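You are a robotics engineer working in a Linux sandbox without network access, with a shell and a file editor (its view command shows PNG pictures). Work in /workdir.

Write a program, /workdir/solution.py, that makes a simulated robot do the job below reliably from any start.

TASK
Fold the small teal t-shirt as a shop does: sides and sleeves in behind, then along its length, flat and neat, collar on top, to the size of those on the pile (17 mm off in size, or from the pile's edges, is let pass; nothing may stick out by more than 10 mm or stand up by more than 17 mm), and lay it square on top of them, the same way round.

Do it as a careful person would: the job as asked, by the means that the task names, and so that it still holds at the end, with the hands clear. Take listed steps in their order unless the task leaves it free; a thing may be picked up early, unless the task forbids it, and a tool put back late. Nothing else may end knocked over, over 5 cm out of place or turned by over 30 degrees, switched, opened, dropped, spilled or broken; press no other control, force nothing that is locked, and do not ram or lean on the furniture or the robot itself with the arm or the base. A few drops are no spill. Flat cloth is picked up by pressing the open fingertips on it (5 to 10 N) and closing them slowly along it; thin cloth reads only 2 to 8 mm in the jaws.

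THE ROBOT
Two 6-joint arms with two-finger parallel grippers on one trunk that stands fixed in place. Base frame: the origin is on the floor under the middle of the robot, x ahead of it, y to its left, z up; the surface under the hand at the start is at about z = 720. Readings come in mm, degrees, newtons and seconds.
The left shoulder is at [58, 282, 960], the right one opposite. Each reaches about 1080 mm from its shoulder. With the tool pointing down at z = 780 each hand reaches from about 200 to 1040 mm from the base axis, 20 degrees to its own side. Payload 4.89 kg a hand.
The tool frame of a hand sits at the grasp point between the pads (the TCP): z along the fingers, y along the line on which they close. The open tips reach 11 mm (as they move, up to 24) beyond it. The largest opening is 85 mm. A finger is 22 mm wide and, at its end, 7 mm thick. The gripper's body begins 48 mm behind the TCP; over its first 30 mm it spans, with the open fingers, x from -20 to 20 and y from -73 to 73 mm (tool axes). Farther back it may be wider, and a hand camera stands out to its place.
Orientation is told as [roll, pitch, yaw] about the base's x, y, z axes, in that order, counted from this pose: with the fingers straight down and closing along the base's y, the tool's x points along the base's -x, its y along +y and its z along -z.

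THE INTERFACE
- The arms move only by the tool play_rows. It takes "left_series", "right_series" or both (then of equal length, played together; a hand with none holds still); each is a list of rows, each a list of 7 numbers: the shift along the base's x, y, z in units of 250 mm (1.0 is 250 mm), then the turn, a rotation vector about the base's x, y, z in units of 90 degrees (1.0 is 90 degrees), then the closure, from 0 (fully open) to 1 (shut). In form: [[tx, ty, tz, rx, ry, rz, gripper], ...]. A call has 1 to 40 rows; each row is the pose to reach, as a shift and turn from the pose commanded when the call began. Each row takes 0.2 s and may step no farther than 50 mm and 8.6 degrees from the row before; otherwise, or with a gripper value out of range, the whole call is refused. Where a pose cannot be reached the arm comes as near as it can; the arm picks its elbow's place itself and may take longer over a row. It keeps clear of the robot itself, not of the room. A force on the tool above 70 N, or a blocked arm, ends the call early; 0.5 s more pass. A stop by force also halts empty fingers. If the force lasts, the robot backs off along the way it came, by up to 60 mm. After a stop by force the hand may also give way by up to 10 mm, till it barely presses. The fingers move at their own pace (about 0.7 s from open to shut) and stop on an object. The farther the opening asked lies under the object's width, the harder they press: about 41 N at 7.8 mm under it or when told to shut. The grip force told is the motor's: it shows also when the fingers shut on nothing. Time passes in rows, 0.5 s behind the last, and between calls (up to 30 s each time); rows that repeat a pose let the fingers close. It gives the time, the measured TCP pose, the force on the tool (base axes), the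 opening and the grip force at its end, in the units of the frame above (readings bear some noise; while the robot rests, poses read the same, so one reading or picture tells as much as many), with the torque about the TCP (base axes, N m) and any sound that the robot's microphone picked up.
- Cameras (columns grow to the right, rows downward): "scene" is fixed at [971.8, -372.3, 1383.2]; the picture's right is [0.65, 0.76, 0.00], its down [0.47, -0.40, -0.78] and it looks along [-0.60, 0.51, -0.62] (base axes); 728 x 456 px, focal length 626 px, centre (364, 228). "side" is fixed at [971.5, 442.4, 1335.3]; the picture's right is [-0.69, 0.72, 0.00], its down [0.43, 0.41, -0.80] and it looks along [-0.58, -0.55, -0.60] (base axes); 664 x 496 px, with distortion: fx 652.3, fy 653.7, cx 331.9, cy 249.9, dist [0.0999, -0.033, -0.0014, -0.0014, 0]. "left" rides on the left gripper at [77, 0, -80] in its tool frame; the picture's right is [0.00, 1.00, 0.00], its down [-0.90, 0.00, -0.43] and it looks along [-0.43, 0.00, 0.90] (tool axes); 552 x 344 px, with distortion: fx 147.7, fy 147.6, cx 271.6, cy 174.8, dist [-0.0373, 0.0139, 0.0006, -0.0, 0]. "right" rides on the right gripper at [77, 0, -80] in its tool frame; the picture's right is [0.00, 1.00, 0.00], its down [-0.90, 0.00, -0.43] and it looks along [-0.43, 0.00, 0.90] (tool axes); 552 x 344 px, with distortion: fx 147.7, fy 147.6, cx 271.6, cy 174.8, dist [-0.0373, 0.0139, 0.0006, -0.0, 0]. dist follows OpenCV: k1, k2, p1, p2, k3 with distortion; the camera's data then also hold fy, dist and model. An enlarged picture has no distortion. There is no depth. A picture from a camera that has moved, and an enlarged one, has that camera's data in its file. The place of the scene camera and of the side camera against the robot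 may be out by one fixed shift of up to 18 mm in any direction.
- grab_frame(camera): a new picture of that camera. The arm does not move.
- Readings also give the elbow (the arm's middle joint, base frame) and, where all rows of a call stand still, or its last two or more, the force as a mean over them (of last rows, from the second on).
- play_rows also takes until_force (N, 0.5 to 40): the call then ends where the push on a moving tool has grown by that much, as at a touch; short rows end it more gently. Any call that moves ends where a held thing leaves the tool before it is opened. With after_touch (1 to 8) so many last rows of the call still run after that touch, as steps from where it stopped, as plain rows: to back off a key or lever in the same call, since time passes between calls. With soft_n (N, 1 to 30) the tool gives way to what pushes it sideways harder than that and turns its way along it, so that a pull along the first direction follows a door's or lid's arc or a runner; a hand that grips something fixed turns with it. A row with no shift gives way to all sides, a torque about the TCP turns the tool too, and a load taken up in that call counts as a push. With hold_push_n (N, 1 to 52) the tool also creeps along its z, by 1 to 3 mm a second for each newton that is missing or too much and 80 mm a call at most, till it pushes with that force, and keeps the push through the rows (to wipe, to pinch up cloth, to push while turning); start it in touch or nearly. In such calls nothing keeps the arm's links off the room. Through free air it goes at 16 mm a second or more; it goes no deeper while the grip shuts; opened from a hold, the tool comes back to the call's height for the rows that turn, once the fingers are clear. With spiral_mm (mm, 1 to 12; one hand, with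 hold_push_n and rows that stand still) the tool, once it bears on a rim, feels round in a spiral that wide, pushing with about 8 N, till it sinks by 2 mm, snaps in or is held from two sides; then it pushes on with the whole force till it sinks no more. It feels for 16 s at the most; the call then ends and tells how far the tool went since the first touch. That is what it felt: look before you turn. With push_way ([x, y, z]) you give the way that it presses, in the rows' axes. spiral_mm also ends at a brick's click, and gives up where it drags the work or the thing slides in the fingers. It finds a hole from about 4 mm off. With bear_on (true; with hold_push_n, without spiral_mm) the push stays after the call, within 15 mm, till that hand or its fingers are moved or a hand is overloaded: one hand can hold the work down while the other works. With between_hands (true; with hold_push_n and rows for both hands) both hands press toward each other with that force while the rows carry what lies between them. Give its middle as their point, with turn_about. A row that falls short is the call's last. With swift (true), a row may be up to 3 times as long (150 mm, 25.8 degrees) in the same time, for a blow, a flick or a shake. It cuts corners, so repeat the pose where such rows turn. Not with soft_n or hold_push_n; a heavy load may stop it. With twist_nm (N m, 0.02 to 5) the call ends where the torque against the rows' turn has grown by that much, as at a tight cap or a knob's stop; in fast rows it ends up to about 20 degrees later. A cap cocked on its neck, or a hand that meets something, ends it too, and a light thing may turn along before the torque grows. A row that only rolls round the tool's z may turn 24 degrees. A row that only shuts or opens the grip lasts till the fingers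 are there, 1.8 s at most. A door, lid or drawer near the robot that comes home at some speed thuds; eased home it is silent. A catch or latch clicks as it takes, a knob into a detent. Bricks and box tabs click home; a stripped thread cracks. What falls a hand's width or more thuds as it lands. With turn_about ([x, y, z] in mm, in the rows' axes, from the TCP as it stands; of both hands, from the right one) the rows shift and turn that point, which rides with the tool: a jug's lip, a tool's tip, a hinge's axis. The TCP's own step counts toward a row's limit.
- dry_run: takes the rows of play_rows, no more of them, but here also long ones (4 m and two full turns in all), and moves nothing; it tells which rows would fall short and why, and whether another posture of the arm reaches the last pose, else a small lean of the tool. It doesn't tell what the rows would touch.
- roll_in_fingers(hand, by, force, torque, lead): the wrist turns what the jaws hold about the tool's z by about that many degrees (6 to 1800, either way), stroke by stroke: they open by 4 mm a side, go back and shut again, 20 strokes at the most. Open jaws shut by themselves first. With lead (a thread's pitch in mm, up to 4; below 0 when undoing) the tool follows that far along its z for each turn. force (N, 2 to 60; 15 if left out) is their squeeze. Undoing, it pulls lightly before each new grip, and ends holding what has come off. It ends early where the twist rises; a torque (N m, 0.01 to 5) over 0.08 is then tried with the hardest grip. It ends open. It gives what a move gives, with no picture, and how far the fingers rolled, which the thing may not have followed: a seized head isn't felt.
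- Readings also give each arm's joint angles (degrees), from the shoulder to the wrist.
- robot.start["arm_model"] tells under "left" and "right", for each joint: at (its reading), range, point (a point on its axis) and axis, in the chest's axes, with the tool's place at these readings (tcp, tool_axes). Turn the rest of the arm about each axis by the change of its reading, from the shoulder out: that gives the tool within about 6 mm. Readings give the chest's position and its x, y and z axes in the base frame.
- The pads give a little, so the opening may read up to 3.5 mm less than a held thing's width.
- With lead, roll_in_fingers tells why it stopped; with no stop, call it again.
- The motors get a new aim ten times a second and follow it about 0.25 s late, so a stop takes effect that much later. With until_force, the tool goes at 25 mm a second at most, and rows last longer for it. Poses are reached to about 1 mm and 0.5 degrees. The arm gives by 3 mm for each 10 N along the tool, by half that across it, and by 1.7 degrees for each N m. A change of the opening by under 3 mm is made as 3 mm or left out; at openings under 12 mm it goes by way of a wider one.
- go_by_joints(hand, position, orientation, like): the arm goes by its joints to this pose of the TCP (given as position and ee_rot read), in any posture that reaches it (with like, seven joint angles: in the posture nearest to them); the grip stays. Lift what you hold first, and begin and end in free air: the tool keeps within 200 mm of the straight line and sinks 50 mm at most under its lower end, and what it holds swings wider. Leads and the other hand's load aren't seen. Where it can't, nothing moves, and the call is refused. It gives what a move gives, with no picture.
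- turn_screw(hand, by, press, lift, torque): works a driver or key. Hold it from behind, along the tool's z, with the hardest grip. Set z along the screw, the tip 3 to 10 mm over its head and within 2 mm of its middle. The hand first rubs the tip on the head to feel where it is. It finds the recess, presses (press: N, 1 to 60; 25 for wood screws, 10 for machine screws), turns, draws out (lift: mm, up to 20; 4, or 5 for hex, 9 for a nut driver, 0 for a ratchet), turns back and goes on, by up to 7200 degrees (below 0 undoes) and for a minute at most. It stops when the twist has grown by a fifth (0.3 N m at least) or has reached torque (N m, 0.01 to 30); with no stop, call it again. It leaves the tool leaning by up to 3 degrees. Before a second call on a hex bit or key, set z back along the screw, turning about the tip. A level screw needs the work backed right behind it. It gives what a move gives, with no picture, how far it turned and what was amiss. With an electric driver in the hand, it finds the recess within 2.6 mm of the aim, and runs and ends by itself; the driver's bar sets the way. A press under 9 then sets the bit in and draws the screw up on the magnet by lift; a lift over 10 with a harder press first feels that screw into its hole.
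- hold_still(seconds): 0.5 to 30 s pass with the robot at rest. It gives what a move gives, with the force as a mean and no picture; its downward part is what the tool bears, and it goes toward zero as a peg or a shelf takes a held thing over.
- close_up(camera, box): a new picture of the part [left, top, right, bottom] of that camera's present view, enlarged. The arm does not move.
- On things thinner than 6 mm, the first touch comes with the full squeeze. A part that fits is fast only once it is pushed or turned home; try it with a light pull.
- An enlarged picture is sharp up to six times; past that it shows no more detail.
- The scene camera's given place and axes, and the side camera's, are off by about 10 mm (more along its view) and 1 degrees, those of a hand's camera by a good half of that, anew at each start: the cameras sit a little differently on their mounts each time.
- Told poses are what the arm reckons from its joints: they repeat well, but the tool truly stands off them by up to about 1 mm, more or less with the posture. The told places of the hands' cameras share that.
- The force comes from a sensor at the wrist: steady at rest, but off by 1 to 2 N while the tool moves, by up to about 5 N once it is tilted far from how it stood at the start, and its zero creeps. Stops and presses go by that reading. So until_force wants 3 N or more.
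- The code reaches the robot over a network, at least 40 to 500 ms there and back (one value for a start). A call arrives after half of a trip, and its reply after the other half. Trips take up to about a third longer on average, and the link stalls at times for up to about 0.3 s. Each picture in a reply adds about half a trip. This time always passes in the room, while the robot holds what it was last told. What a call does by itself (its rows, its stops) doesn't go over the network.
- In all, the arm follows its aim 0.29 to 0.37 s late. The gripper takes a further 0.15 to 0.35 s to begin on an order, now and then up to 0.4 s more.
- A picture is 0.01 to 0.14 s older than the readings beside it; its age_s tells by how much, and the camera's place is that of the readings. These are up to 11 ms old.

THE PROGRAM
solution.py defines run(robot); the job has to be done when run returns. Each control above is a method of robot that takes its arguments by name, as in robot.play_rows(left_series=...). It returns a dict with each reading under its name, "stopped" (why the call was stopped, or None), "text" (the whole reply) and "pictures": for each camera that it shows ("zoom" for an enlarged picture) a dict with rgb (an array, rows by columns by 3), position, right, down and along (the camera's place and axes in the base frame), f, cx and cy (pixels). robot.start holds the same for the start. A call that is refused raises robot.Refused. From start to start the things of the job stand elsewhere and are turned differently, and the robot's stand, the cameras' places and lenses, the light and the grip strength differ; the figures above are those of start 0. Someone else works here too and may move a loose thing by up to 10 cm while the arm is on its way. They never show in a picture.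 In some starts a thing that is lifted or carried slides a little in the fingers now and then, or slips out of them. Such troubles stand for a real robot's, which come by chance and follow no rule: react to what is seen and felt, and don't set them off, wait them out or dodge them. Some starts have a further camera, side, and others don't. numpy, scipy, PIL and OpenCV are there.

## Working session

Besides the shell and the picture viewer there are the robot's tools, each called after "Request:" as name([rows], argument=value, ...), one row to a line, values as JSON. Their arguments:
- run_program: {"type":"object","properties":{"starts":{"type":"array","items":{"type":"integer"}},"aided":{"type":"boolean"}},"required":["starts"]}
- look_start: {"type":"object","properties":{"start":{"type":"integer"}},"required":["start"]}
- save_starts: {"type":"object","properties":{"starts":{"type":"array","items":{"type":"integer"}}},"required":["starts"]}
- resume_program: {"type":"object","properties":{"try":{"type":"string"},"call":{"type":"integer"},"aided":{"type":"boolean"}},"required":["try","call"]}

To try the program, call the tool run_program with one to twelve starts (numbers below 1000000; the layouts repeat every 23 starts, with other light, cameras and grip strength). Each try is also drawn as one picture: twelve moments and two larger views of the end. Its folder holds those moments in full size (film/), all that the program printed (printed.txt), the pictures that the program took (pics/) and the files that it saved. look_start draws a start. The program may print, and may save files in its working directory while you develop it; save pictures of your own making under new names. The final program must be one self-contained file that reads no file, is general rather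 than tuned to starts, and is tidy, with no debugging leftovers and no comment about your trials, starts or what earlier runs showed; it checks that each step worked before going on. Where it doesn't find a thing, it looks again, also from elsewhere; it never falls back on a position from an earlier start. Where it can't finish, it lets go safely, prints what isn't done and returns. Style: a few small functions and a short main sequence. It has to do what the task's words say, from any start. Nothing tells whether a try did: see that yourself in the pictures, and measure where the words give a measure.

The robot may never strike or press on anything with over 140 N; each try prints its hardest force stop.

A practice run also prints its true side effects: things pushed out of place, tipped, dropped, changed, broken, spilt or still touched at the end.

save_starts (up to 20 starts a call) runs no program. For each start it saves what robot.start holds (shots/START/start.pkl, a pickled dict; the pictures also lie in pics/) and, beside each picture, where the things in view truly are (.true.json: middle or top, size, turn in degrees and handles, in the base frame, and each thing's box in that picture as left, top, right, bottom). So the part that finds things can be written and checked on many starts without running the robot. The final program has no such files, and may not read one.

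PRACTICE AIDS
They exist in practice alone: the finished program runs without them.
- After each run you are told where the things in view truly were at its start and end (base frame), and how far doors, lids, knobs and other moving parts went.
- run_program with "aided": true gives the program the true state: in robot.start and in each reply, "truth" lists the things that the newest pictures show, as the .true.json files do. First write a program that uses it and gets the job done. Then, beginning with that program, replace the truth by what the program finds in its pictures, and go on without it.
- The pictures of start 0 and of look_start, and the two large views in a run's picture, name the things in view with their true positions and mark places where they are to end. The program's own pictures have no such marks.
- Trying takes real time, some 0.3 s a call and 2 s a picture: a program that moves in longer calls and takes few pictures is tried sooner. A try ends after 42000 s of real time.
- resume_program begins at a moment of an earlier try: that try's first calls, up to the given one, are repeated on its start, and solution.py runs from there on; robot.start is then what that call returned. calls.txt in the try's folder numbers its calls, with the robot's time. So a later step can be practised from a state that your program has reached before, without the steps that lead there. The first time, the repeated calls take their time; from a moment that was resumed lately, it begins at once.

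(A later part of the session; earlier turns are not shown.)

Request:
run_program(starts=[276,26,28,30,31,32,34,35,37,38,43,44], aided=true)

```text
start 276: the program ran to its end; ended at 283 s after 134 calls; force stops 0; side effects: none; picture: runs/022_start276/film.png
truly, at the start (base frame, mm): small teal t-shirt middle [700.0, 25.0, 746.0], its own corners (two of the hem, then the upper outer ends) [[716.0, 13.0, 721.0], [699.0, 78.0, 721.0], [688.0, 119.0, 725.0], [743.0, -65.0, 721.0]], the middle of its top edge [732.0, 135.0, 721.0], 24% lying open; walnut peg middle [700.0, 424.0, 737.0], turned -90.0 degrees; walnut peg middle [750.0, 424.0, 737.0], turned -90.0 degrees; walnut peg middle [700.0, 470.0, 737.0], turned -90.0 degrees; walnut peg middle [750.0, 470.0, 737.0], turned -90.0 degrees; peg holder middle [725.0, 470.0, 729.0], turned -90.0 degrees; walnut peg middle [700.0, 516.0, 737.0], turned -90.0 degrees; raised panel middle [597.0, 475.0, 729.0], turned -90.0 degrees; walnut peg middle [750.0, 516.0, 737.0], turned -90.0 degrees; raised panel middle [505.0, 475.0, 729.0], turned -90.0 degrees; folded t-shirt middle [754.0, -290.0, 772.0], turned -97.0 degrees; folded t-shirt middle [752.0, -295.0, 751.0], turned -96.0 degrees; folded t-shirt middle [757.0, -303.0, 730.0], turned -99.0 degrees
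truly, at the end (base frame, mm): small teal t-shirt middle [749.0, -294.0, 794.0], its own corners (two of the hem, then the upper outer ends) [[845.0, -280.0, 789.0], [831.0, -332.0, 796.0], [812.0, -338.0, 793.0], [783.0, -305.0, 801.0]], the middle of its top edge [864.0, -306.0, 783.0], 28% lying open; folded t-shirt middle [754.0, -290.0, 772.0], turned -97.0 degrees; folded t-shirt middle [752.0, -295.0, 751.0], turned -96.0 degrees; walnut peg middle [700.0, 470.0, 737.0], turned -90.0 degrees; walnut peg middle [700.0, 516.0, 737.0], turned -90.0 degrees; walnut peg middle [700.0, 424.0, 737.0], turned -90.0 degrees; walnut peg middle [750.0, 470.0, 737.0], turned -90.0 degrees; walnut peg middle [750.0, 516.0, 737.0], turned -90.0 degrees; walnut peg middle [750.0, 424.0, 737.0], turned -90.0 degrees; peg holder middle [725.0, 470.0, 729.0], turned -90.0 degrees; folded t-shirt middle [757.0, -303.0, 730.0], turned -99.0 degrees; raised panel middle [597.0, 475.0, 729.0], turned -90.0 degrees; raised panel middle [505.0, 475.0, 729.0], turned -90.0 degrees

start 26: the program ran to its end; ended at 359 s after 159 calls; force stops 0; side effects: none; picture: runs/022_start26/film.png
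truly, at the start (base frame, mm): small teal t-shirt middle [656.0, 61.0, 746.0], its own corners (two of the hem, then the upper outer ends) [[673.0, 55.0, 721.0], [638.0, 112.0, 721.0], [616.0, 147.0, 725.0], [723.0, -11.0, 721.0]], the middle of its top edge [653.0, 176.0, 721.0], 24% lying open; folded t-shirt middle [639.0, -298.0, 772.0], turned -94.0 degrees; folded t-shirt middle [638.0, -300.0, 751.0], turned -93.0 degrees; folded t-shirt middle [643.0, -308.0, 730.0], turned -96.0 degrees; walnut peg middle [700.0, 424.0, 737.0], turned -90.0 degrees; raised panel middle [597.0, 475.0, 729.0], turned -90.0 degrees; raised panel middle [505.0, 475.0, 729.0], turned -90.0 degrees; walnut peg middle [700.0, 470.0, 737.0], turned -90.0 degrees; walnut peg middle [750.0, 424.0, 737.0], turned -90.0 degrees; peg holder middle [725.0, 470.0, 729.0], turned -90.0 degrees; walnut peg middle [750.0, 470.0, 737.0], turned -90.0 degrees; walnut peg middle [700.0, 516.0, 737.0], turned -90.0 degrees; walnut peg middle [750.0, 516.0, 737.0], turned -90.0 degrees
truly, at the end (base frame, mm): small teal t-shirt middle [624.0, -298.0, 796.0], its own corners (two of the hem, then the upper outer ends) [[713.0, -277.0, 792.0], [721.0, -339.0, 791.0], [685.0, -322.0, 793.0], [677.0, -245.0, 796.0]], the middle of its top edge [733.0, -306.0, 784.0], 27% lying open; folded t-shirt middle [639.0, -298.0, 772.0], turned -94.0 degrees; folded t-shirt middle [638.0, -300.0, 751.0], turned -93.0 degrees; walnut peg middle [700.0, 470.0, 737.0], turned -90.0 degrees; walnut peg middle [700.0, 516.0, 737.0], turned -90.0 degrees; walnut peg middle [700.0, 424.0, 737.0], turned -90.0 degrees; walnut peg middle [750.0, 470.0, 737.0], turned -90.0 degrees; walnut peg middle [750.0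, 516.0, 737.0], turned -90.0 degrees; folded t-shirt middle [643.0, -308.0, 730.0], turned -96.0 degrees; walnut peg middle [750.0, 424.0, 737.0], turned -90.0 degrees; peg holder middle [725.0, 470.0, 729.0], turned -90.0 degrees; raised panel middle [597.0, 475.0, 729.0], turned -90.0 degrees; raised panel middle [505.0, 475.0, 729.0], turned -90.0 degrees

start 28: the program ran to its end; ended at 334 s after 134 calls; force stops 0; side effects: none; picture: runs/022_start28/film.png
truly, at the start (base frame, mm): small teal t-shirt middle [641.0, 24.0, 746.0], its own corners (two of the hem, then the upper outer ends) [[658.0, 16.0, 721.0], [629.0, 77.0, 721.0], [611.0, 114.0, 725.0], [700.0, -55.0, 721.0]], the middle of its top edge [651.0, 139.0, 721.0], 24% lying open; folded t-shirt middle [769.0, -194.0, 772.0], turned -107.0 degrees; folded t-shirt middle [766.0, -197.0, 751.0], turned -106.0 degrees; walnut peg middle [700.0, 474.0, 737.0], turned -90.0 degrees; raised panel middle [597.0, 525.0, 729.0], turned -90.0 degrees; raised panel middle [505.0, 525.0, 729.0], turned -90.0 degrees; folded t-shirt middle [770.0, -202.0, 730.0], turned -108.0 degrees; walnut peg middle [700.0, 520.0, 737.0], turned -90.0 degrees; walnut peg middle [750.0, 474.0, 737.0], turned -90.0 degrees; peg holder middle [725.0, 520.0, 729.0], turned -90.0 degrees; walnut peg middle [750.0, 520.0, 737.0], turned -90.0 degrees; walnut peg middle [700.0, 566.0, 737.0], turned -90.0 degrees; walnut peg middle [750.0, 566.0, 737.0], turned -90.0 degrees
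truly, at the end (base frame, mm): small teal t-shirt middle [755.0, -194.0, 795.0], its own corners (two of the hem, then the upper outer ends) [[875.0, -198.0, 791.0], [835.0, -256.0, 790.0], [805.0, -236.0, 790.0], [779.0, -235.0, 805.0]], the middle of its top edge [864.0, -213.0, 788.0], 27% lying open; folded t-shirt middle [770.0, -196.0, 772.0], turned -108.0 degrees; walnut peg middle [700.0, 566.0, 737.0], turned -90.0 degrees; folded t-shirt middle [767.0, -198.0, 751.0], turned -106.0 degrees; walnut peg middle [700.0, 520.0, 737.0], turned -90.0 degrees; walnut peg middle [750.0, 566.0, 737.0], turned -90.0 degrees; walnut peg middle [750.0, 520.0, 737.0], turned -90.0 degrees; walnut peg middle [700.0, 474.0, 737.0], turned -90.0 degrees; peg holder middle [725.0, 520.0, 729.0], turned -90.0 degrees; walnut peg middle [750.0, 474.0, 737.0], turned -90.0 degrees; folded t-shirt middle [771.0, -203.0, 730.0], turned -109.0 degrees; raised panel middle [597.0, 525.0, 729.0], turned -90.0 degrees; raised panel middle [505.0, 525.0, 729.0], turned -90.0 degrees

start 30: the program ran to its end; ended at 352 s after 135 calls; force stops 0; side effects: none; picture: runs/022_start30/film.png
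truly, at the start (base frame, mm): small teal t-shirt middle [811.0, 45.0, 746.0], its own corners (two of the hem, then the upper outer ends) [[828.0, 36.0, 721.0], [802.0, 98.0, 721.0], [785.0, 137.0, 725.0], [866.0, -37.0, 721.0]], the middle of its top edge [827.0, 159.0, 721.0], 24% lying open; raised panel middle [697.0, 475.0, 729.0], turned -90.0 degrees; raised panel middle [605.0, 475.0, 729.0], turned -90.0 degrees; walnut peg middle [800.0, 424.0, 737.0], turned -90.0 degrees; walnut peg middle [800.0, 470.0, 737.0], turned -90.0 degrees; walnut peg middle [850.0, 424.0, 737.0], turned -90.0 degrees; walnut peg middle [800.0, 516.0, 737.0], turned -90.0 degrees; peg holder middle [825.0, 470.0, 729.0], turned -90.0 degrees; walnut peg middle [850.0, 470.0, 737.0], turned -90.0 degrees; walnut peg middle [850.0, 516.0, 737.0], turned -90.0 degrees; folded t-shirt middle [842.0, -223.0, 772.0], turned -81.0 degrees; folded t-shirt middle [842.0, -218.0, 751.0], turned -80.0 degrees
truly, at the end (base frame, mm): small teal t-shirt middle [832.0, -224.0, 794.0], its own corners (two of the hem, then the upper outer ends) [[930.0, -131.0, 791.0], [952.0, -275.0, 791.0], [889.0, -234.0, 787.0], [873.0, -263.0, 801.0]], the middle of its top edge [939.0, -206.0, 785.0], 29% lying open; folded t-shirt middle [842.0, -223.0, 772.0], turned -81.0 degrees; folded t-shirt middle [842.0, -218.0, 751.0], turned -80.0 degrees; walnut peg middle [800.0, 516.0, 737.0], turned -90.0 degrees; walnut peg middle [800.0, 470.0, 737.0], turned -90.0 degrees; walnut peg middle [850.0, 516.0, 737.0], turned -90.0 degrees; walnut peg middle [850.0, 470.0, 737.0], turned -90.0 degrees; walnut peg middle [800.0, 424.0, 737.0], turned -90.0 degrees; folded t-shirt middle [849.0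, -222.0, 730.0], turned -83.0 degrees; peg holder middle [825.0, 470.0, 729.0], turned -90.0 degrees; walnut peg middle [850.0, 424.0, 737.0], turned -90.0 degrees; raised panel middle [697.0, 475.0, 729.0], turned -90.0 degrees; raised panel middle [605.0, 475.0, 729.0], turned -90.0 degrees

start 31: the program ran to its end; ended at 272 s after 135 calls; force stops 0; side effects: none; picture: runs/022_start31/film.png
truly, at the start (base frame, mm): small teal t-shirt middle [676.0, 181.0, 746.0], its own corners (two of the hem, then the upper outer ends) [[693.0, 174.0, 721.0], [661.0, 232.0, 721.0], [640.0, 269.0, 725.0], [740.0, 105.0, 721.0]], the middle of its top edge [679.0, 296.0, 721.0], 24% lying open; walnut peg middle [650.0, 524.0, 737.0], turned -90.0 degrees; folded t-shirt middle [686.0, -173.0, 772.0], turned -84.0 degrees; walnut peg middle [700.0, 524.0, 737.0], turned -90.0 degrees; walnut peg middle [650.0, 570.0, 737.0], turned -90.0 degrees; folded t-shirt middle [687.0, -168.0, 751.0], turned -83.0 degrees; walnut peg middle [700.0, 570.0, 737.0], turned -90.0 degrees; raised panel middle [547.0, 575.0, 729.0], turned -90.0 degrees; peg holder middle [675.0, 570.0, 729.0], turned -90.0 degrees; walnut peg middle [650.0, 616.0, 737.0], turned -90.0 degrees; folded t-shirt middle [694.0, -175.0, 730.0], turned -86.0 degrees; walnut peg middle [700.0, 616.0, 737.0], turned -90.0 degrees; raised panel middle [455.0, 575.0, 729.0], turned -90.0 degrees
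truly, at the end (base frame, mm): small teal t-shirt middle [681.0, -179.0, 795.0], its own corners (two of the hem, then the upper outer ends) [[774.0, -145.0, 789.0], [780.0, -214.0, 793.0], [752.0, -198.0, 795.0], [720.0, -220.0, 805.0]], the middle of its top edge [796.0, -159.0, 784.0], 27% lying open; folded t-shirt middle [686.0, -173.0, 772.0], turned -84.0 degrees; folded t-shirt middle [687.0, -168.0, 751.0], turned -83.0 degrees; walnut peg middle [650.0, 616.0, 737.0], turned -90.0 degrees; walnut peg middle [650.0, 570.0, 737.0], turned -90.0 degrees; walnut peg middle [700.0, 616.0, 737.0], turned -90.0 degrees; walnut peg middle [700.0, 570.0, 737.0], turned -90.0 degrees; walnut peg middle [650.0, 524.0, 737.0], turned -90.0 degrees; folded t-shirt middle [694.0, -175.0, 730.0], turned -86.0 degrees; peg holder middle [675.0, 570.0, 729.0], turned -90.0 degrees; walnut peg middle [700.0, 524.0, 737.0], turned -90.0 degrees; raised panel middle [547.0, 575.0, 729.0], turned -90.0 degrees

start 32: the program ran to its end; ended at 391 s after 149 calls; force stops 0; side effects: none; picture: runs/022_start32/film.png
truly, at the start (base frame, mm): small teal t-shirt middle [805.0, 252.0, 746.0], its own corners (two of the hem, then the upper outer ends) [[819.0, 239.0, 721.0], [811.0, 306.0, 721.0], [805.0, 347.0, 725.0], [836.0, 158.0, 721.0]], the middle of its top edge [851.0, 358.0, 721.0], 24% lying open; folded t-shirt middle [824.0, -130.0, 772.0], turned -79.0 degrees; folded t-shirt middle [824.0, -125.0, 751.0], turned -78.0 degrees; raised panel middle [605.0, 625.0, 729.0], turned -90.0 degrees; folded t-shirt middle [831.0, -130.0, 730.0], turned -81.0 degrees; raised panel middle [697.0, 625.0, 729.0], turned -90.0 degrees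; walnut peg middle [800.0, 574.0, 737.0], turned -90.0 degrees; walnut peg middle [800.0, 620.0, 737.0], turned -90.0 degrees; walnut peg middle [800.0, 666.0, 737.0], turned -90.0 degrees; walnut peg middle [850.0, 574.0, 737.0], turned -90.0 degrees
truly, at the end (base frame, mm): small teal t-shirt middle [799.0, -108.0, 794.0], its own corners (two of the hem, then the upper outer ends) [[888.0, -39.0, 790.0], [923.0, -142.0, 789.0], [871.0, -125.0, 790.0], [829.0, -157.0, 803.0]], the middle of its top edge [906.0, -79.0, 784.0], 27% lying open; folded t-shirt middle [812.0, -101.0, 772.0], turned -81.0 degrees; folded t-shirt middle [813.0, -96.0, 751.0], turned -79.0 degrees; walnut peg middle [800.0, 666.0, 737.0], turned -90.0 degrees; walnut peg middle [800.0, 620.0, 737.0], turned -90.0 degrees; walnut peg middle [850.0, 666.0, 737.0], turned -90.0 degrees; folded t-shirt middle [820.0, -101.0, 730.0], turned -82.0 degrees; walnut peg middle [850.0, 620.0, 737.0], turned -90.0 degrees; walnut peg middle [800.0, 574.0, 737.0], turned -90.0 degrees; peg holder middle [825.0, 620.0, 729.0], turned -90.0 degrees; walnut peg middle [850.0, 574.0, 737.0], turned -90.0 degrees; raised panel middle [697.0, 625.0, 729.0], turned -90.0 degrees; raised panel middle [605.0, 625.0, 729.0], turned -90.0 degrees

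start 34: the program ran to its end; ended at 307 s after 142 calls; force stops 0; side effects: none; picture: runs/022_start34/film.png
truly, at the start (base frame, mm): small teal t-shirt middle [598.0, -149.0, 746.0], its own corners (two of the hem, then the upper outer ends) [[612.0, -162.0, 721.0], [604.0, -95.0, 721.0], [599.0, -54.0, 725.0], [628.0, -243.0, 721.0]], the middle of its top edge [645.0, -43.0, 721.0], 24% lying open; folded t-shirt middle [663.0, -503.0, 772.0], turned -95.0 degrees; folded t-shirt middle [662.0, -506.0, 751.0], turned -94.0 degrees; folded t-shirt middle [667.0, -514.0, 730.0], turned -97.0 degrees; walnut peg middle [600.0, 224.0, 737.0], turned -90.0 degrees; walnut peg middle [650.0, 224.0, 737.0], turned -90.0 degrees; walnut peg middle [600.0, 270.0, 737.0], turned -90.0 degrees; walnut peg middle [650.0, 270.0, 737.0], turned -90.0 degrees; peg holder middle [625.0, 270.0, 729.0], turned -90.0 degrees; raised panel middle [497.0, 275.0, 729.0], turned -90.0 degrees; walnut peg middle [600.0, 316.0, 737.0], turned -90.0 degrees; walnut peg middle [650.0, 316.0, 737.0], turned -90.0 degrees; raised panel middle [405.0, 275.0, 729.0], turned -90.0 degrees
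truly, at the end (base frame, mm): small teal t-shirt middle [632.0, -469.0, 796.0], its own corners (two of the hem, then the upper outer ends) [[735.0, -440.0, 788.0], [709.0, -504.0, 804.0], [683.0, -501.0, 793.0], [672.0, -525.0, 808.0]], the middle of its top edge [740.0, -488.0, 787.0], 27% lying open; folded t-shirt middle [641.0, -469.0, 772.0], turned -95.0 degrees; folded t-shirt middle [640.0, -472.0, 751.0], turned -94.0 degrees; walnut peg middle [600.0, 316.0, 737.0], turned -90.0 degrees; walnut peg middle [600.0, 270.0, 737.0], turned -90.0 degrees; walnut peg middle [650.0, 316.0, 737.0], turned -90.0 degrees; walnut peg middle [650.0, 270.0, 737.0], turned -90.0 degrees; folded t-shirt middle [645.0, -480.0, 730.0], turned -97.0 degrees; walnut peg middle [600.0, 224.0, 737.0], turned -90.0 degrees; peg holder middle [625.0, 270.0, 729.0], turned -90.0 degrees; walnut peg middle [650.0, 224.0, 737.0], turned -90.0 degrees; raised panel middle [497.0, 275.0, 729.0], turned -90.0 degrees; raised panel middle [405.0, 275.0, 729.0], turned -90.0 degrees

start 35: the program ran to its end; ended at 298 s after 133 calls; force stops 0; side effects: none; picture: runs/022_start35/film.png
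truly, at the start (base frame, mm): small teal t-shirt middle [760.0, 11.0, 746.0], its own corners (two of the hem, then the upper outer ends) [[779.0, 11.0, 721.0], [726.0, 52.0, 721.0], [692.0, 77.0, 725.0], [848.0, -33.0, 721.0]], the middle of its top edge [717.0, 118.0, 721.0], 24% lying open; folded t-shirt middle [752.0, -337.0, 772.0], turned -76.0 degrees; folded t-shirt middle [752.0, -334.0, 751.0], turned -75.0 degrees; folded t-shirt middle [760.0, -336.0, 730.0], turned -78.0 degrees; raised panel middle [555.0, 425.0, 729.0], turned -90.0 degrees; raised panel middle [647.0, 425.0, 729.0], turned -90.0 degrees; walnut peg middle [750.0, 374.0, 737.0], turned -90.0 degrees; walnut peg middle [750.0, 420.0, 737.0], turned -90.0 degrees; walnut peg middle [800.0, 374.0, 737.0], turned -90.0 degrees; walnut peg middle [750.0, 466.0, 737.0], turned -90.0 degrees; peg holder middle [775.0, 420.0, 729.0], turned -90.0 degrees; walnut peg middle [800.0, 420.0, 737.0], turned -90.0 degrees; walnut peg middle [800.0, 466.0, 737.0], turned -90.0 degrees
truly, at the end (base frame, mm): small teal t-shirt middle [747.0, -342.0, 794.0], its own corners (two of the hem, then the upper outer ends) [[839.0, -253.0, 791.0], [837.0, -351.0, 799.0], [811.0, -362.0, 791.0], [807.0, -370.0, 803.0]], the middle of its top edge [857.0, -319.0, 784.0], 28% lying open; folded t-shirt middle [752.0, -337.0, 772.0], turned -76.0 degrees; folded t-shirt middle [752.0, -334.0, 751.0], turned -75.0 degrees; walnut peg middle [750.0, 466.0, 737.0], turned -90.0 degrees; walnut peg middle [750.0, 420.0, 737.0], turned -90.0 degrees; walnut peg middle [800.0, 466.0, 737.0], turned -90.0 degrees; walnut peg middle [800.0, 420.0, 737.0], turned -90.0 degrees; walnut peg middle [750.0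, 374.0, 737.0], turned -90.0 degrees; folded t-shirt middle [760.0, -336.0, 730.0], turned -78.0 degrees; peg holder middle [775.0, 420.0, 729.0], turned -90.0 degrees; walnut peg middle [800.0, 374.0, 737.0], turned -90.0 degrees; raised panel middle [647.0, 425.0, 729.0], turned -90.0 degrees; raised panel middle [555.0, 425.0, 729.0], turned -90.0 degrees

start 37: the program ran to its end; ended at 306 s after 135 calls; force stops 0; side effects: none; picture: runs/022_start37/film.png
truly, at the start (base frame, mm): small teal t-shirt middle [685.0, 25.0, 746.0], its own corners (two of the hem, then the upper outer ends) [[704.0, 21.0, 721.0], [662.0, 73.0, 721.0], [636.0, 106.0, 725.0], [761.0, -39.0, 721.0]], the middle of its top edge [670.0, 139.0, 721.0], 24% lying open; folded t-shirt middle [573.0, -240.0, 772.0], turned -80.0 degrees; folded t-shirt middle [574.0, -235.0, 751.0], turned -79.0 degrees; folded t-shirt middle [581.0, -240.0, 730.0], turned -82.0 degrees; walnut peg middle [650.0, 474.0, 737.0], turned -90.0 degrees; walnut peg middle [700.0, 474.0, 737.0], turned -90.0 degrees; walnut peg middle [650.0, 520.0, 737.0], turned -90.0 degrees; walnut peg middle [700.0, 520.0, 737.0], turned -90.0 degrees; raised panel middle [547.0, 525.0, 729.0], turned -90.0 degrees; peg holder middle [675.0, 520.0, 729.0], turned -90.0 degrees; walnut peg middle [650.0, 566.0, 737.0], turned -90.0 degrees; raised panel middle [455.0, 525.0, 729.0], turned -90.0 degrees; walnut peg middle [700.0, 566.0, 737.0], turned -90.0 degrees
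truly, at the end (base frame, mm): small teal t-shirt middle [552.0, -248.0, 796.0], its own corners (two of the hem, then the upper outer ends) [[634.0, -219.0, 788.0], [634.0, -294.0, 793.0], [619.0, -274.0, 791.0], [594.0, -204.0, 795.0]], the middle of its top edge [669.0, -237.0, 784.0], 26% lying open; folded t-shirt middle [573.0, -240.0, 772.0], turned -80.0 degrees; folded t-shirt middle [574.0, -235.0, 751.0], turned -79.0 degrees; walnut peg middle [650.0, 566.0, 737.0], turned -90.0 degrees; walnut peg middle [650.0, 520.0, 737.0], turned -90.0 degrees; walnut peg middle [700.0, 566.0, 737.0], turned -90.0 degrees; walnut peg middle [650.0, 474.0, 737.0], turned -90.0 degrees; walnut peg middle [700.0, 520.0, 737.0], turned -90.0 degrees; folded t-shirt middle [581.0, -240.0, 730.0], turned -82.0 degrees; walnut peg middle [700.0, 474.0, 737.0], turned -90.0 degrees; peg holder middle [675.0, 520.0, 729.0], turned -90.0 degrees; raised panel middle [547.0, 525.0, 729.0], turned -90.0 degrees; raised panel middle [455.0, 525.0, 729.0], turned -90.0 degrees

start 38: the program ran to its end; ended at 358 s after 149 calls; force stops 0; side effects: none; picture: runs/022_start38/film.png
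truly, at the start (base frame, mm): small teal t-shirt middle [719.0, 147.0, 746.0], its own corners (two of the hem, then the upper outer ends) [[738.0, 148.0, 721.0], [683.0, 187.0, 721.0], [649.0, 211.0, 725.0], [810.0, 107.0, 721.0]], the middle of its top edge [672.0, 252.0, 721.0], 24% lying open; folded t-shirt middle [707.0, -79.0, 772.0], turned -57.0 degrees; raised panel middle [505.0, 625.0, 729.0], turned -90.0 degrees; folded t-shirt middle [704.0, -84.0, 751.0], turned -56.0 degrees; raised panel middle [597.0, 625.0, 729.0], turned -90.0 degrees; folded t-shirt middle [713.0, -86.0, 730.0], turned -59.0 degrees; walnut peg middle [700.0, 574.0, 737.0], turned -90.0 degrees; walnut peg middle [700.0, 620.0, 737.0], turned -90.0 degrees; walnut peg middle [750.0, 574.0, 737.0], turned -90.0 degrees; walnut peg middle [700.0, 666.0, 737.0], turned -90.0 degrees; peg holder middle [725.0, 620.0, 729.0], turned -90.0 degrees; walnut peg middle [750.0, 620.0, 737.0], turned -90.0 degrees; walnut peg middle [750.0, 666.0, 737.0], turned -90.0 degrees
truly, at the end (base frame, mm): small teal t-shirt middle [696.0, -50.0, 795.0], its own corners (two of the hem, then the upper outer ends) [[762.0, 57.0, 791.0], [815.0, -40.0, 790.0], [750.0, -35.0, 787.0], [732.0, -75.0, 806.0]], the middle of its top edge [772.0, 20.0, 787.0], 27% lying open; folded t-shirt middle [709.0, -39.0, 772.0], turned -59.0 degrees; folded t-shirt middle [707.0, -45.0, 751.0], turned -58.0 degrees; walnut peg middle [700.0, 666.0, 737.0], turned -90.0 degrees; walnut peg middle [700.0, 620.0, 737.0], turned -90.0 degrees; walnut peg middle [750.0, 666.0, 737.0], turned -90.0 degrees; walnut peg middle [750.0, 620.0, 737.0], turned -90.0 degrees; walnut peg middle [700.0, 574.0, 737.0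], turned -90.0 degrees; folded t-shirt middle [715.0, -47.0, 730.0], turned -61.0 degrees; peg holder middle [725.0, 620.0, 729.0], turned -90.0 degrees; walnut peg middle [750.0, 574.0, 737.0], turned -90.0 degrees; raised panel middle [597.0, 625.0, 729.0], turned -90.0 degrees; raised panel middle [505.0, 625.0, 729.0], turned -90.0 degrees

start 43: the program ran to its end; ended at 298 s after 146 calls; force stops 0; side effects: none; picture: runs/022_start43/film.png
truly, at the start (base frame, mm): small teal t-shirt middle [731.0, 65.0, 746.0], its own corners (two of the hem, then the upper outer ends) [[750.0, 61.0, 721.0], [708.0, 113.0, 721.0], [682.0, 146.0, 725.0], [807.0, 1.0, 721.0]], the middle of its top edge [715.0, 179.0, 721.0], 24% lying open; walnut peg middle [800.0, 474.0, 737.0], turned -90.0 degrees; raised panel middle [697.0, 525.0, 729.0], turned -90.0 degrees; walnut peg middle [800.0, 520.0, 737.0], turned -90.0 degrees; raised panel middle [605.0, 525.0, 729.0], turned -90.0 degrees; folded t-shirt middle [767.0, -172.0, 772.0], turned -102.0 degrees; walnut peg middle [850.0, 474.0, 737.0], turned -90.0 degrees; walnut peg middle [800.0, 566.0, 737.0], turned -90.0 degrees; folded t-shirt middle [764.0, -179.0, 751.0], turned -101.0 degrees; walnut peg middle [850.0, 520.0, 737.0], turned -90.0 degrees; peg holder middle [825.0, 520.0, 729.0], turned -90.0 degrees; walnut peg middle [850.0, 566.0, 737.0], turned -90.0 degrees; folded t-shirt middle [769.0, -184.0, 730.0], turned -103.0 degrees
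truly, at the end (base frame, mm): small teal t-shirt middle [765.0, -175.0, 797.0], its own corners (two of the hem, then the upper outer ends) [[868.0, -161.0, 784.0], [807.0, -220.0, 789.0], [822.0, -237.0, 785.0], [786.0, -182.0, 796.0]], the middle of its top edge [883.0, -188.0, 779.0], 28% lying open; folded t-shirt middle [767.0, -172.0, 772.0], turned -102.0 degrees; folded t-shirt middle [764.0, -179.0, 751.0], turned -101.0 degrees; walnut peg middle [800.0, 566.0, 737.0], turned -90.0 degrees; walnut peg middle [800.0, 520.0, 737.0], turned -90.0 degrees; walnut peg middle [850.0, 566.0, 737.0], turned -90.0 degrees; walnut peg middle [850.0, 520.0, 737.0], turned -90.0 degrees; folded t-shirt middle [769.0, -184.0, 730.0], turned -103.0 degrees; walnut peg middle [800.0, 474.0, 737.0], turned -90.0 degrees; peg holder middle [825.0, 520.0, 729.0], turned -90.0 degrees; walnut peg middle [850.0, 474.0, 737.0], turned -90.0 degrees; raised panel middle [697.0, 525.0, 729.0], turned -90.0 degrees

start 44: the program ran to its end; ended at 275 s after 135 calls; force stops 0; side effects: none; picture: runs/022_start44/film.png
truly, at the start (base frame, mm): small teal t-shirt middle [659.0, -21.0, 746.0], its own corners (two of the hem, then the upper outer ends) [[675.0, -33.0, 721.0], [658.0, 32.0, 721.0], [647.0, 73.0, 725.0], [702.0, -111.0, 721.0]], the middle of its top edge [692.0, 89.0, 721.0], 24% lying open; folded t-shirt middle [650.0, -293.0, 772.0], turned -90.0 degrees; folded t-shirt middle [651.0, -292.0, 751.0], turned -88.0 degrees; walnut peg middle [650.0, 374.0, 737.0], turned -90.0 degrees; folded t-shirt middle [655.0, -299.0, 730.0], turned -91.0 degrees; walnut peg middle [700.0, 374.0, 737.0], turned -90.0 degrees; walnut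 peg middle [650.0, 420.0, 737.0], turned -90.0 degrees; raised panel middle [547.0, 425.0, 729.0], turned -90.0 degrees; walnut peg middle [700.0, 420.0, 737.0], turned -90.0 degrees; peg holder middle [675.0, 420.0, 729.0], turned -90.0 degrees; walnut peg middle [650.0, 466.0, 737.0], turned -90.0 degrees; raised panel middle [455.0, 425.0, 729.0], turned -90.0 degrees; walnut peg middle [700.0, 466.0, 737.0], turned -90.0 degrees
truly, at the end (base frame, mm): small teal t-shirt middle [628.0, -299.0, 797.0], its own corners (two of the hem, then the upper outer ends) [[691.0, -281.0, 802.0], [711.0, -333.0, 786.0], [681.0, -333.0, 796.0], [671.0, -277.0, 794.0]], the middle of its top edge [751.0, -316.0, 784.0], 27% lying open; folded t-shirt middle [650.0, -293.0, 772.0], turned -90.0 degrees; folded t-shirt middle [651.0, -292.0, 751.0], turned -88.0 degrees; walnut peg middle [650.0, 466.0, 737.0], turned -90.0 degrees; walnut peg middle [650.0, 420.0, 737.0], turned -90.0 degrees; walnut peg middle [700.0, 466.0, 737.0], turned -90.0 degrees; folded t-shirt middle [655.0, -299.0, 730.0], turned -91.0 degrees; walnut peg middle [700.0, 420.0, 737.0], turned -90.0 degrees; walnut peg middle [650.0, 374.0, 737.0], turned -90.0 degrees; peg holder middle [675.0, 420.0, 729.0], turned -90.0 degrees; walnut peg middle [700.0, 374.0, 737.0], turned -90.0 degrees; raised panel middle [547.0, 425.0, 729.0], turned -90.0 degrees; raised panel middle [455.0, 425.0, 729.0], turned -90.0 degrees
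```

```bash
cd /workdir/dev; cp p_act.py p_act_022.py; cp p_base.py p_base_022.py; cp tail.py tail_022.py; python3 end.py 022; for s in 26 28 30 31 32 34 35 37 38 43 44 276; do echo "== $s $(grep -h 'PRINT\|= hold\|body_area\|lies_flat\|Traceback' ../runs/022_start$s/log.txt | tr -s ' ' | tr '\n' ';' | cut -c1-250) $(tail -3 ../runs/022_start$s/log.txt | grep -o '\[[0-9]*s t' | tail -1)"; done
```

```text
s26  size 226 x 191 | near   2 far  -4 left  -4 right   6 | L [ -2  -4  -6 -10 -14] R [-4  0  2  6  6] shoulders 107 105 hem (78 25)(89 -35) neck (99 -2) top 34
s28  size 224 x 186 | near   2 far  -8 left  -2 right  -0 | L [-6 -6 -6 -2 -2] R [-10 -10  -4  -2  -2] shoulders 102  93 hem (105 31)(84 -35) neck (99 14) top 36
s30  size 224 x 205 | near  -4 far  -0 left  12 right   4 | L [ 0  8 12 12 12] R [-6 -4 -2  2  4] shoulders 103 107 hem (106 76)(104 -69) neck (103 0) top 31
s31  size 228 x 190 | near  -6 far   4 left  -2 right   4 | L [-2 -6 -2 -2 -2] R [-2 -2  0  4  4] shoulders 109 111 hem (93 19)(91 -49) neck (113 2) top 33
s32  size 231 x 196 | near   2 far  -0 left  -0 right   8 | L [-6 -6  0 -2 -2] R [0 0 4 8 8] shoulders  98 105 hem (89 46)(104 -60) neck (99 4) top 34
s34  size 227 x 187 | near  -2 far   0 left  -2 right  -0 | L [-6 -2 -2  0  0] R [-8 -8 -6  0  0] shoulders 107 103 hem (94 36)(73 -29) neck (103 -11) top 34
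s35  size 231 x 195 | near  -2 far   3 left   4 right   2 | L [-4  2  2  4  6] R [-8 -6 -4  2  2] shoulders 109 109 hem (109 62)(81 -32) neck (109 -6) top 35
s37  size 235 x 196 | near  12 far  -6 left  -4 right  10 | L [ -2  -6 -12 -14 -18] R [-6  0  8 12 10] shoulders  92 101 hem (68 11)(54 -62) neck (99 -12) top 40
s38  size 223 x 198 | near   2 far  -8 left   6 right   4 | L [-8 -6  0  2  6] R [-2 -4  0  2  4] shoulders  95  97 hem (100 55)(93 -55) neck (89 18) top 35
s43  size 222 x 192 | near -12 far   6 left   4 right  -2 | L [-6 -2  0  4  6] R [  0  -6  -4  -8 -12] shoulders 112 118 hem (100 30)(52 -38) neck (120 7) top 40
s44  size 236 x 185 | near   7 far  -0 left  -6 right   2 | L [ -6  -8 -12 -16 -26] R [-8 -6  0  4  0] shoulders  62 111 hem (44 11)(62 -40) neck (103 -24) top 38
s276 size 226 x 193 | near  -8 far   4 left   0 right   4 | L [-8 -4 -4  0  2] R [-2  0  2  4  6] shoulders 107 111 hem (92 21)(84 -31) neck (113 -2) top 34
== 26  = lies_flat False; = lies_flat True; = body_area 122932; = lies_flat True; = body_area 128308; = hold -4 0 -14 66 0; = hold -4 0 -14 66 0; [7666s t
== 28  = lies_flat True; = body_area 129476; = hold 5 0 -5 66 0; = hold 5 0 -5 66 0; [7346s t
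== 30  = lies_flat True; = body_area 131152; = hold 5 0 -14 66 0; = hold 5 0 -14 66 0;PRINT Not done: the shirt lies on the pile, but is off the pile's size or edges; [7520s t
== 31  = lies_flat True; = body_area 128824; = hold -4 0 -14 66 0; = hold -4 0 -14 66 0; [6305s t
== 32  = lies_flat True; = body_area 129872; = hold -9 35 -19 66 0; = hold -9 17 -19 66 0; [7670s t
== 34  = lies_flat True; = body_area 133160; = hold 5 0 -29 78 46; = hold 5 0 -29 78 6; [6710s t
== 35  = lies_flat True; = body_area 132136; = hold -10 0 -20 66 0; = hold -10 0 -20 66 0; [6841s t
== 37  = lies_flat True; = body_area 130284; = hold -13 0 -23 66 0; = hold -13 0 -23 66 0; [7165s t
== 38  = lies_flat True; = body_area 128164; = hold -3 68 -13 66 0; = hold -3 45 -13 66 0; [7301s t
== 43  = lies_flat True; = body_area 123460; = lies_flat True; = body_area 127792; = hold 5 0 -5 66 0; = hold 5 0 -5 66 0; [6865s t
== 44  = lies_flat True; = body_area 131332; = hold 5 0 -5 66 0; = hold 5 0 -5 66 0; [6533s t
== 276  = lies_flat True; = body_area 132712; = hold -4 0 -14 66 0; = hold -4 0 -14 66 0; [6606s t
```

View /workdir/dev/v.png

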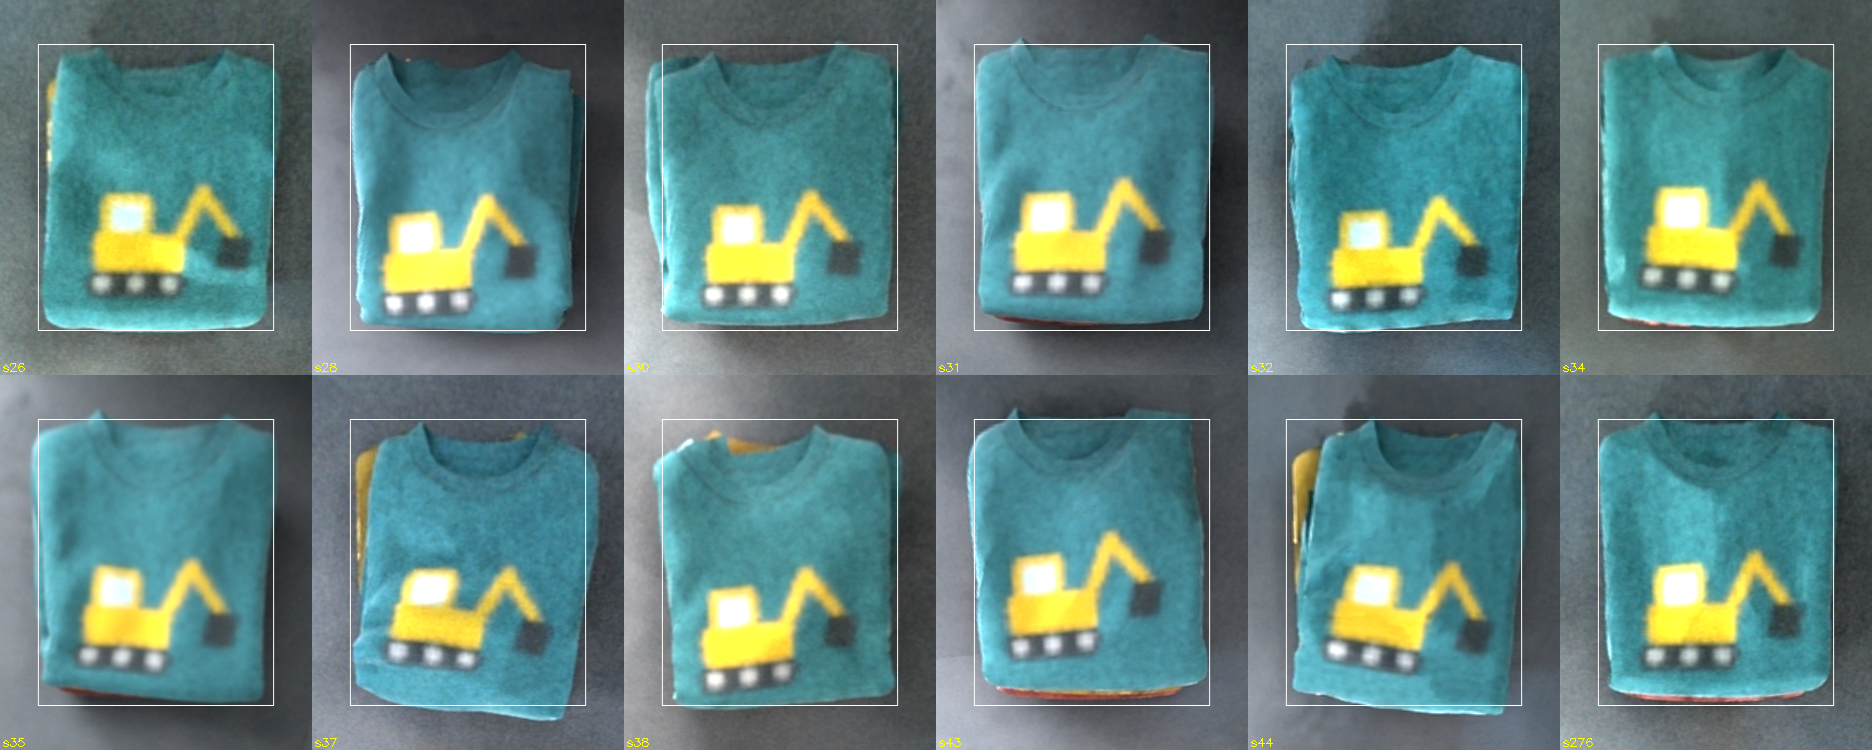

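```bash
cd /workdir/dev; ls -ld --time-style=full-iso ../runs/021* ../runs/022_start26 ../runs/022_start26/solution.py 2>&1 | cut -c1-150; ls ../runs/021_start26 2>&1; cmp ../runs/021_start26/solution.py ../runs/022_start26/solution.py; cmp ../solution.py ../runs/022_start26/solution.py && echo same
```

```text
ls: cannot access '../runs/021*': No such file or directory
drwxr-xr-x 4 agent agent  4096 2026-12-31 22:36:59.274341194 +0000 ../runs/022_start26
-rw-r--r-- 1 agent agent 59320 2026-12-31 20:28:35.814204697 +0000 ../runs/022_start26/solution.py
ls: cannot access '../runs/021_start26': No such file or directory
samecmp: ../runs/021_start26/solution.py: No such file or directory
```

```bash
cd /workdir/dev; cat pk.py | head -40; cat strips.py | head -30; cat fin.py | head -40
```

```text
import sys
from fin import *
run=sys.argv[1]; S=sys.argv[2:] or sorted([d.split('start')[1] for d in glob.glob(f'../runs/{run}_start*')],key=int); ims=[]
for s in S:
    d=f'../runs/{run}_start{s}'; a,P=pics(d); L=open(d+'/log.txt').read(); m=packet_of(L)
    if not m: continue
    c,ax=m[:2]; p=[p for p in P if 'fold_length' in p[1]][-1]
    ims.append(tile(framed(a,c,ax),p[2],p[3],(-40,0),(90,110),0.5,16,f's{s}',0))
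mont(ims,4,'v.png',(440,360))
import sys
from fin import *
exec(open('p_act.py').read())
run=sys.argv[1]; S=sys.argv[2:] or sorted([d.split('start')[1] for d in glob.glob(f'../runs/{run}_start*')],key=int); ims=[]
for s in S:
    d=f'../runs/{run}_start{s}'; a,P=pics(d); L=open(d+'/log.txt').read()
    fs=[p for p in P if p[1].startswith('fold_sides>look')]
    if len(fs)<2: continue
    p=fs[-1]; box=fit_box(shirt_points(a,dict(load(p[2]),hand=p[3]),10),-AHEAD,(0.5,0.87))
    im=tile(framed(a,box.centre,-box.axis),p[2],p[3],(0,0),(240,120),0.8,10,f's{s}',0); ims.append(im)
mont(ims,6,'v.png',(300,600))
import sys
from lk import *
def packet_of(L):
    m=re.findall(r'= packet Box\(centre=array\((.*?)\), axis=array\((.*?)\), length=(.*?), width=(.*?)\) Box\(centre=array\((.*?)\), axis=array\((.*?)\), length=(.*?), width=(.*?)\) (.*)',L)
    return [np.array(eval(x)) for x in m[-1]] if m else None
def framed(a,cc,aa):
    b=Arms.__new__(Arms); b.origin=a.origin+a.turn.apply([*cc,0]); b.turn=a.turn*Rotation.from_euler('z',heading(aa),degrees=True); b.mount=a.mount; return b
if __name__=='__main__':
    run=sys.argv[1]; S=sys.argv[2:] or sorted([d.split('start')[1] for d in glob.glob(f'../runs/{run}_start*')],key=int)
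    ims=[]
    for s in S:
        d=f'../runs/{run}_start{s}'; a,P=pics(d); L=open(d+'/log.txt').read(); m=packet_of(L)
        if not m: continue
        c,ax,ln,w,pc,pax,pl,pw,h=m
        pk=[p for p in P if 'fold_length' in p[1]][-1:]; fn=[p for p in P if 'check_result' in p[1]][-1:]
        if not fn: continue
        for p,cc,aa,z in((pk[0],c,ax,14),(fn[0],pc,pax,h+10)):
            im=tile(framed(a,cc,aa),p[2],p[3],(0,0),(150,125),1.0,z,f's{s}',0); cv2.rectangle(im,(125-94,150-114),(125+94,150+114),(255,255,255),1); ims.append(im)
    mont(ims,6,'v.png',(250,300))
```

```bash
cd /workdir/dev; python3 pk.py 022
```

```text
(no output)
```

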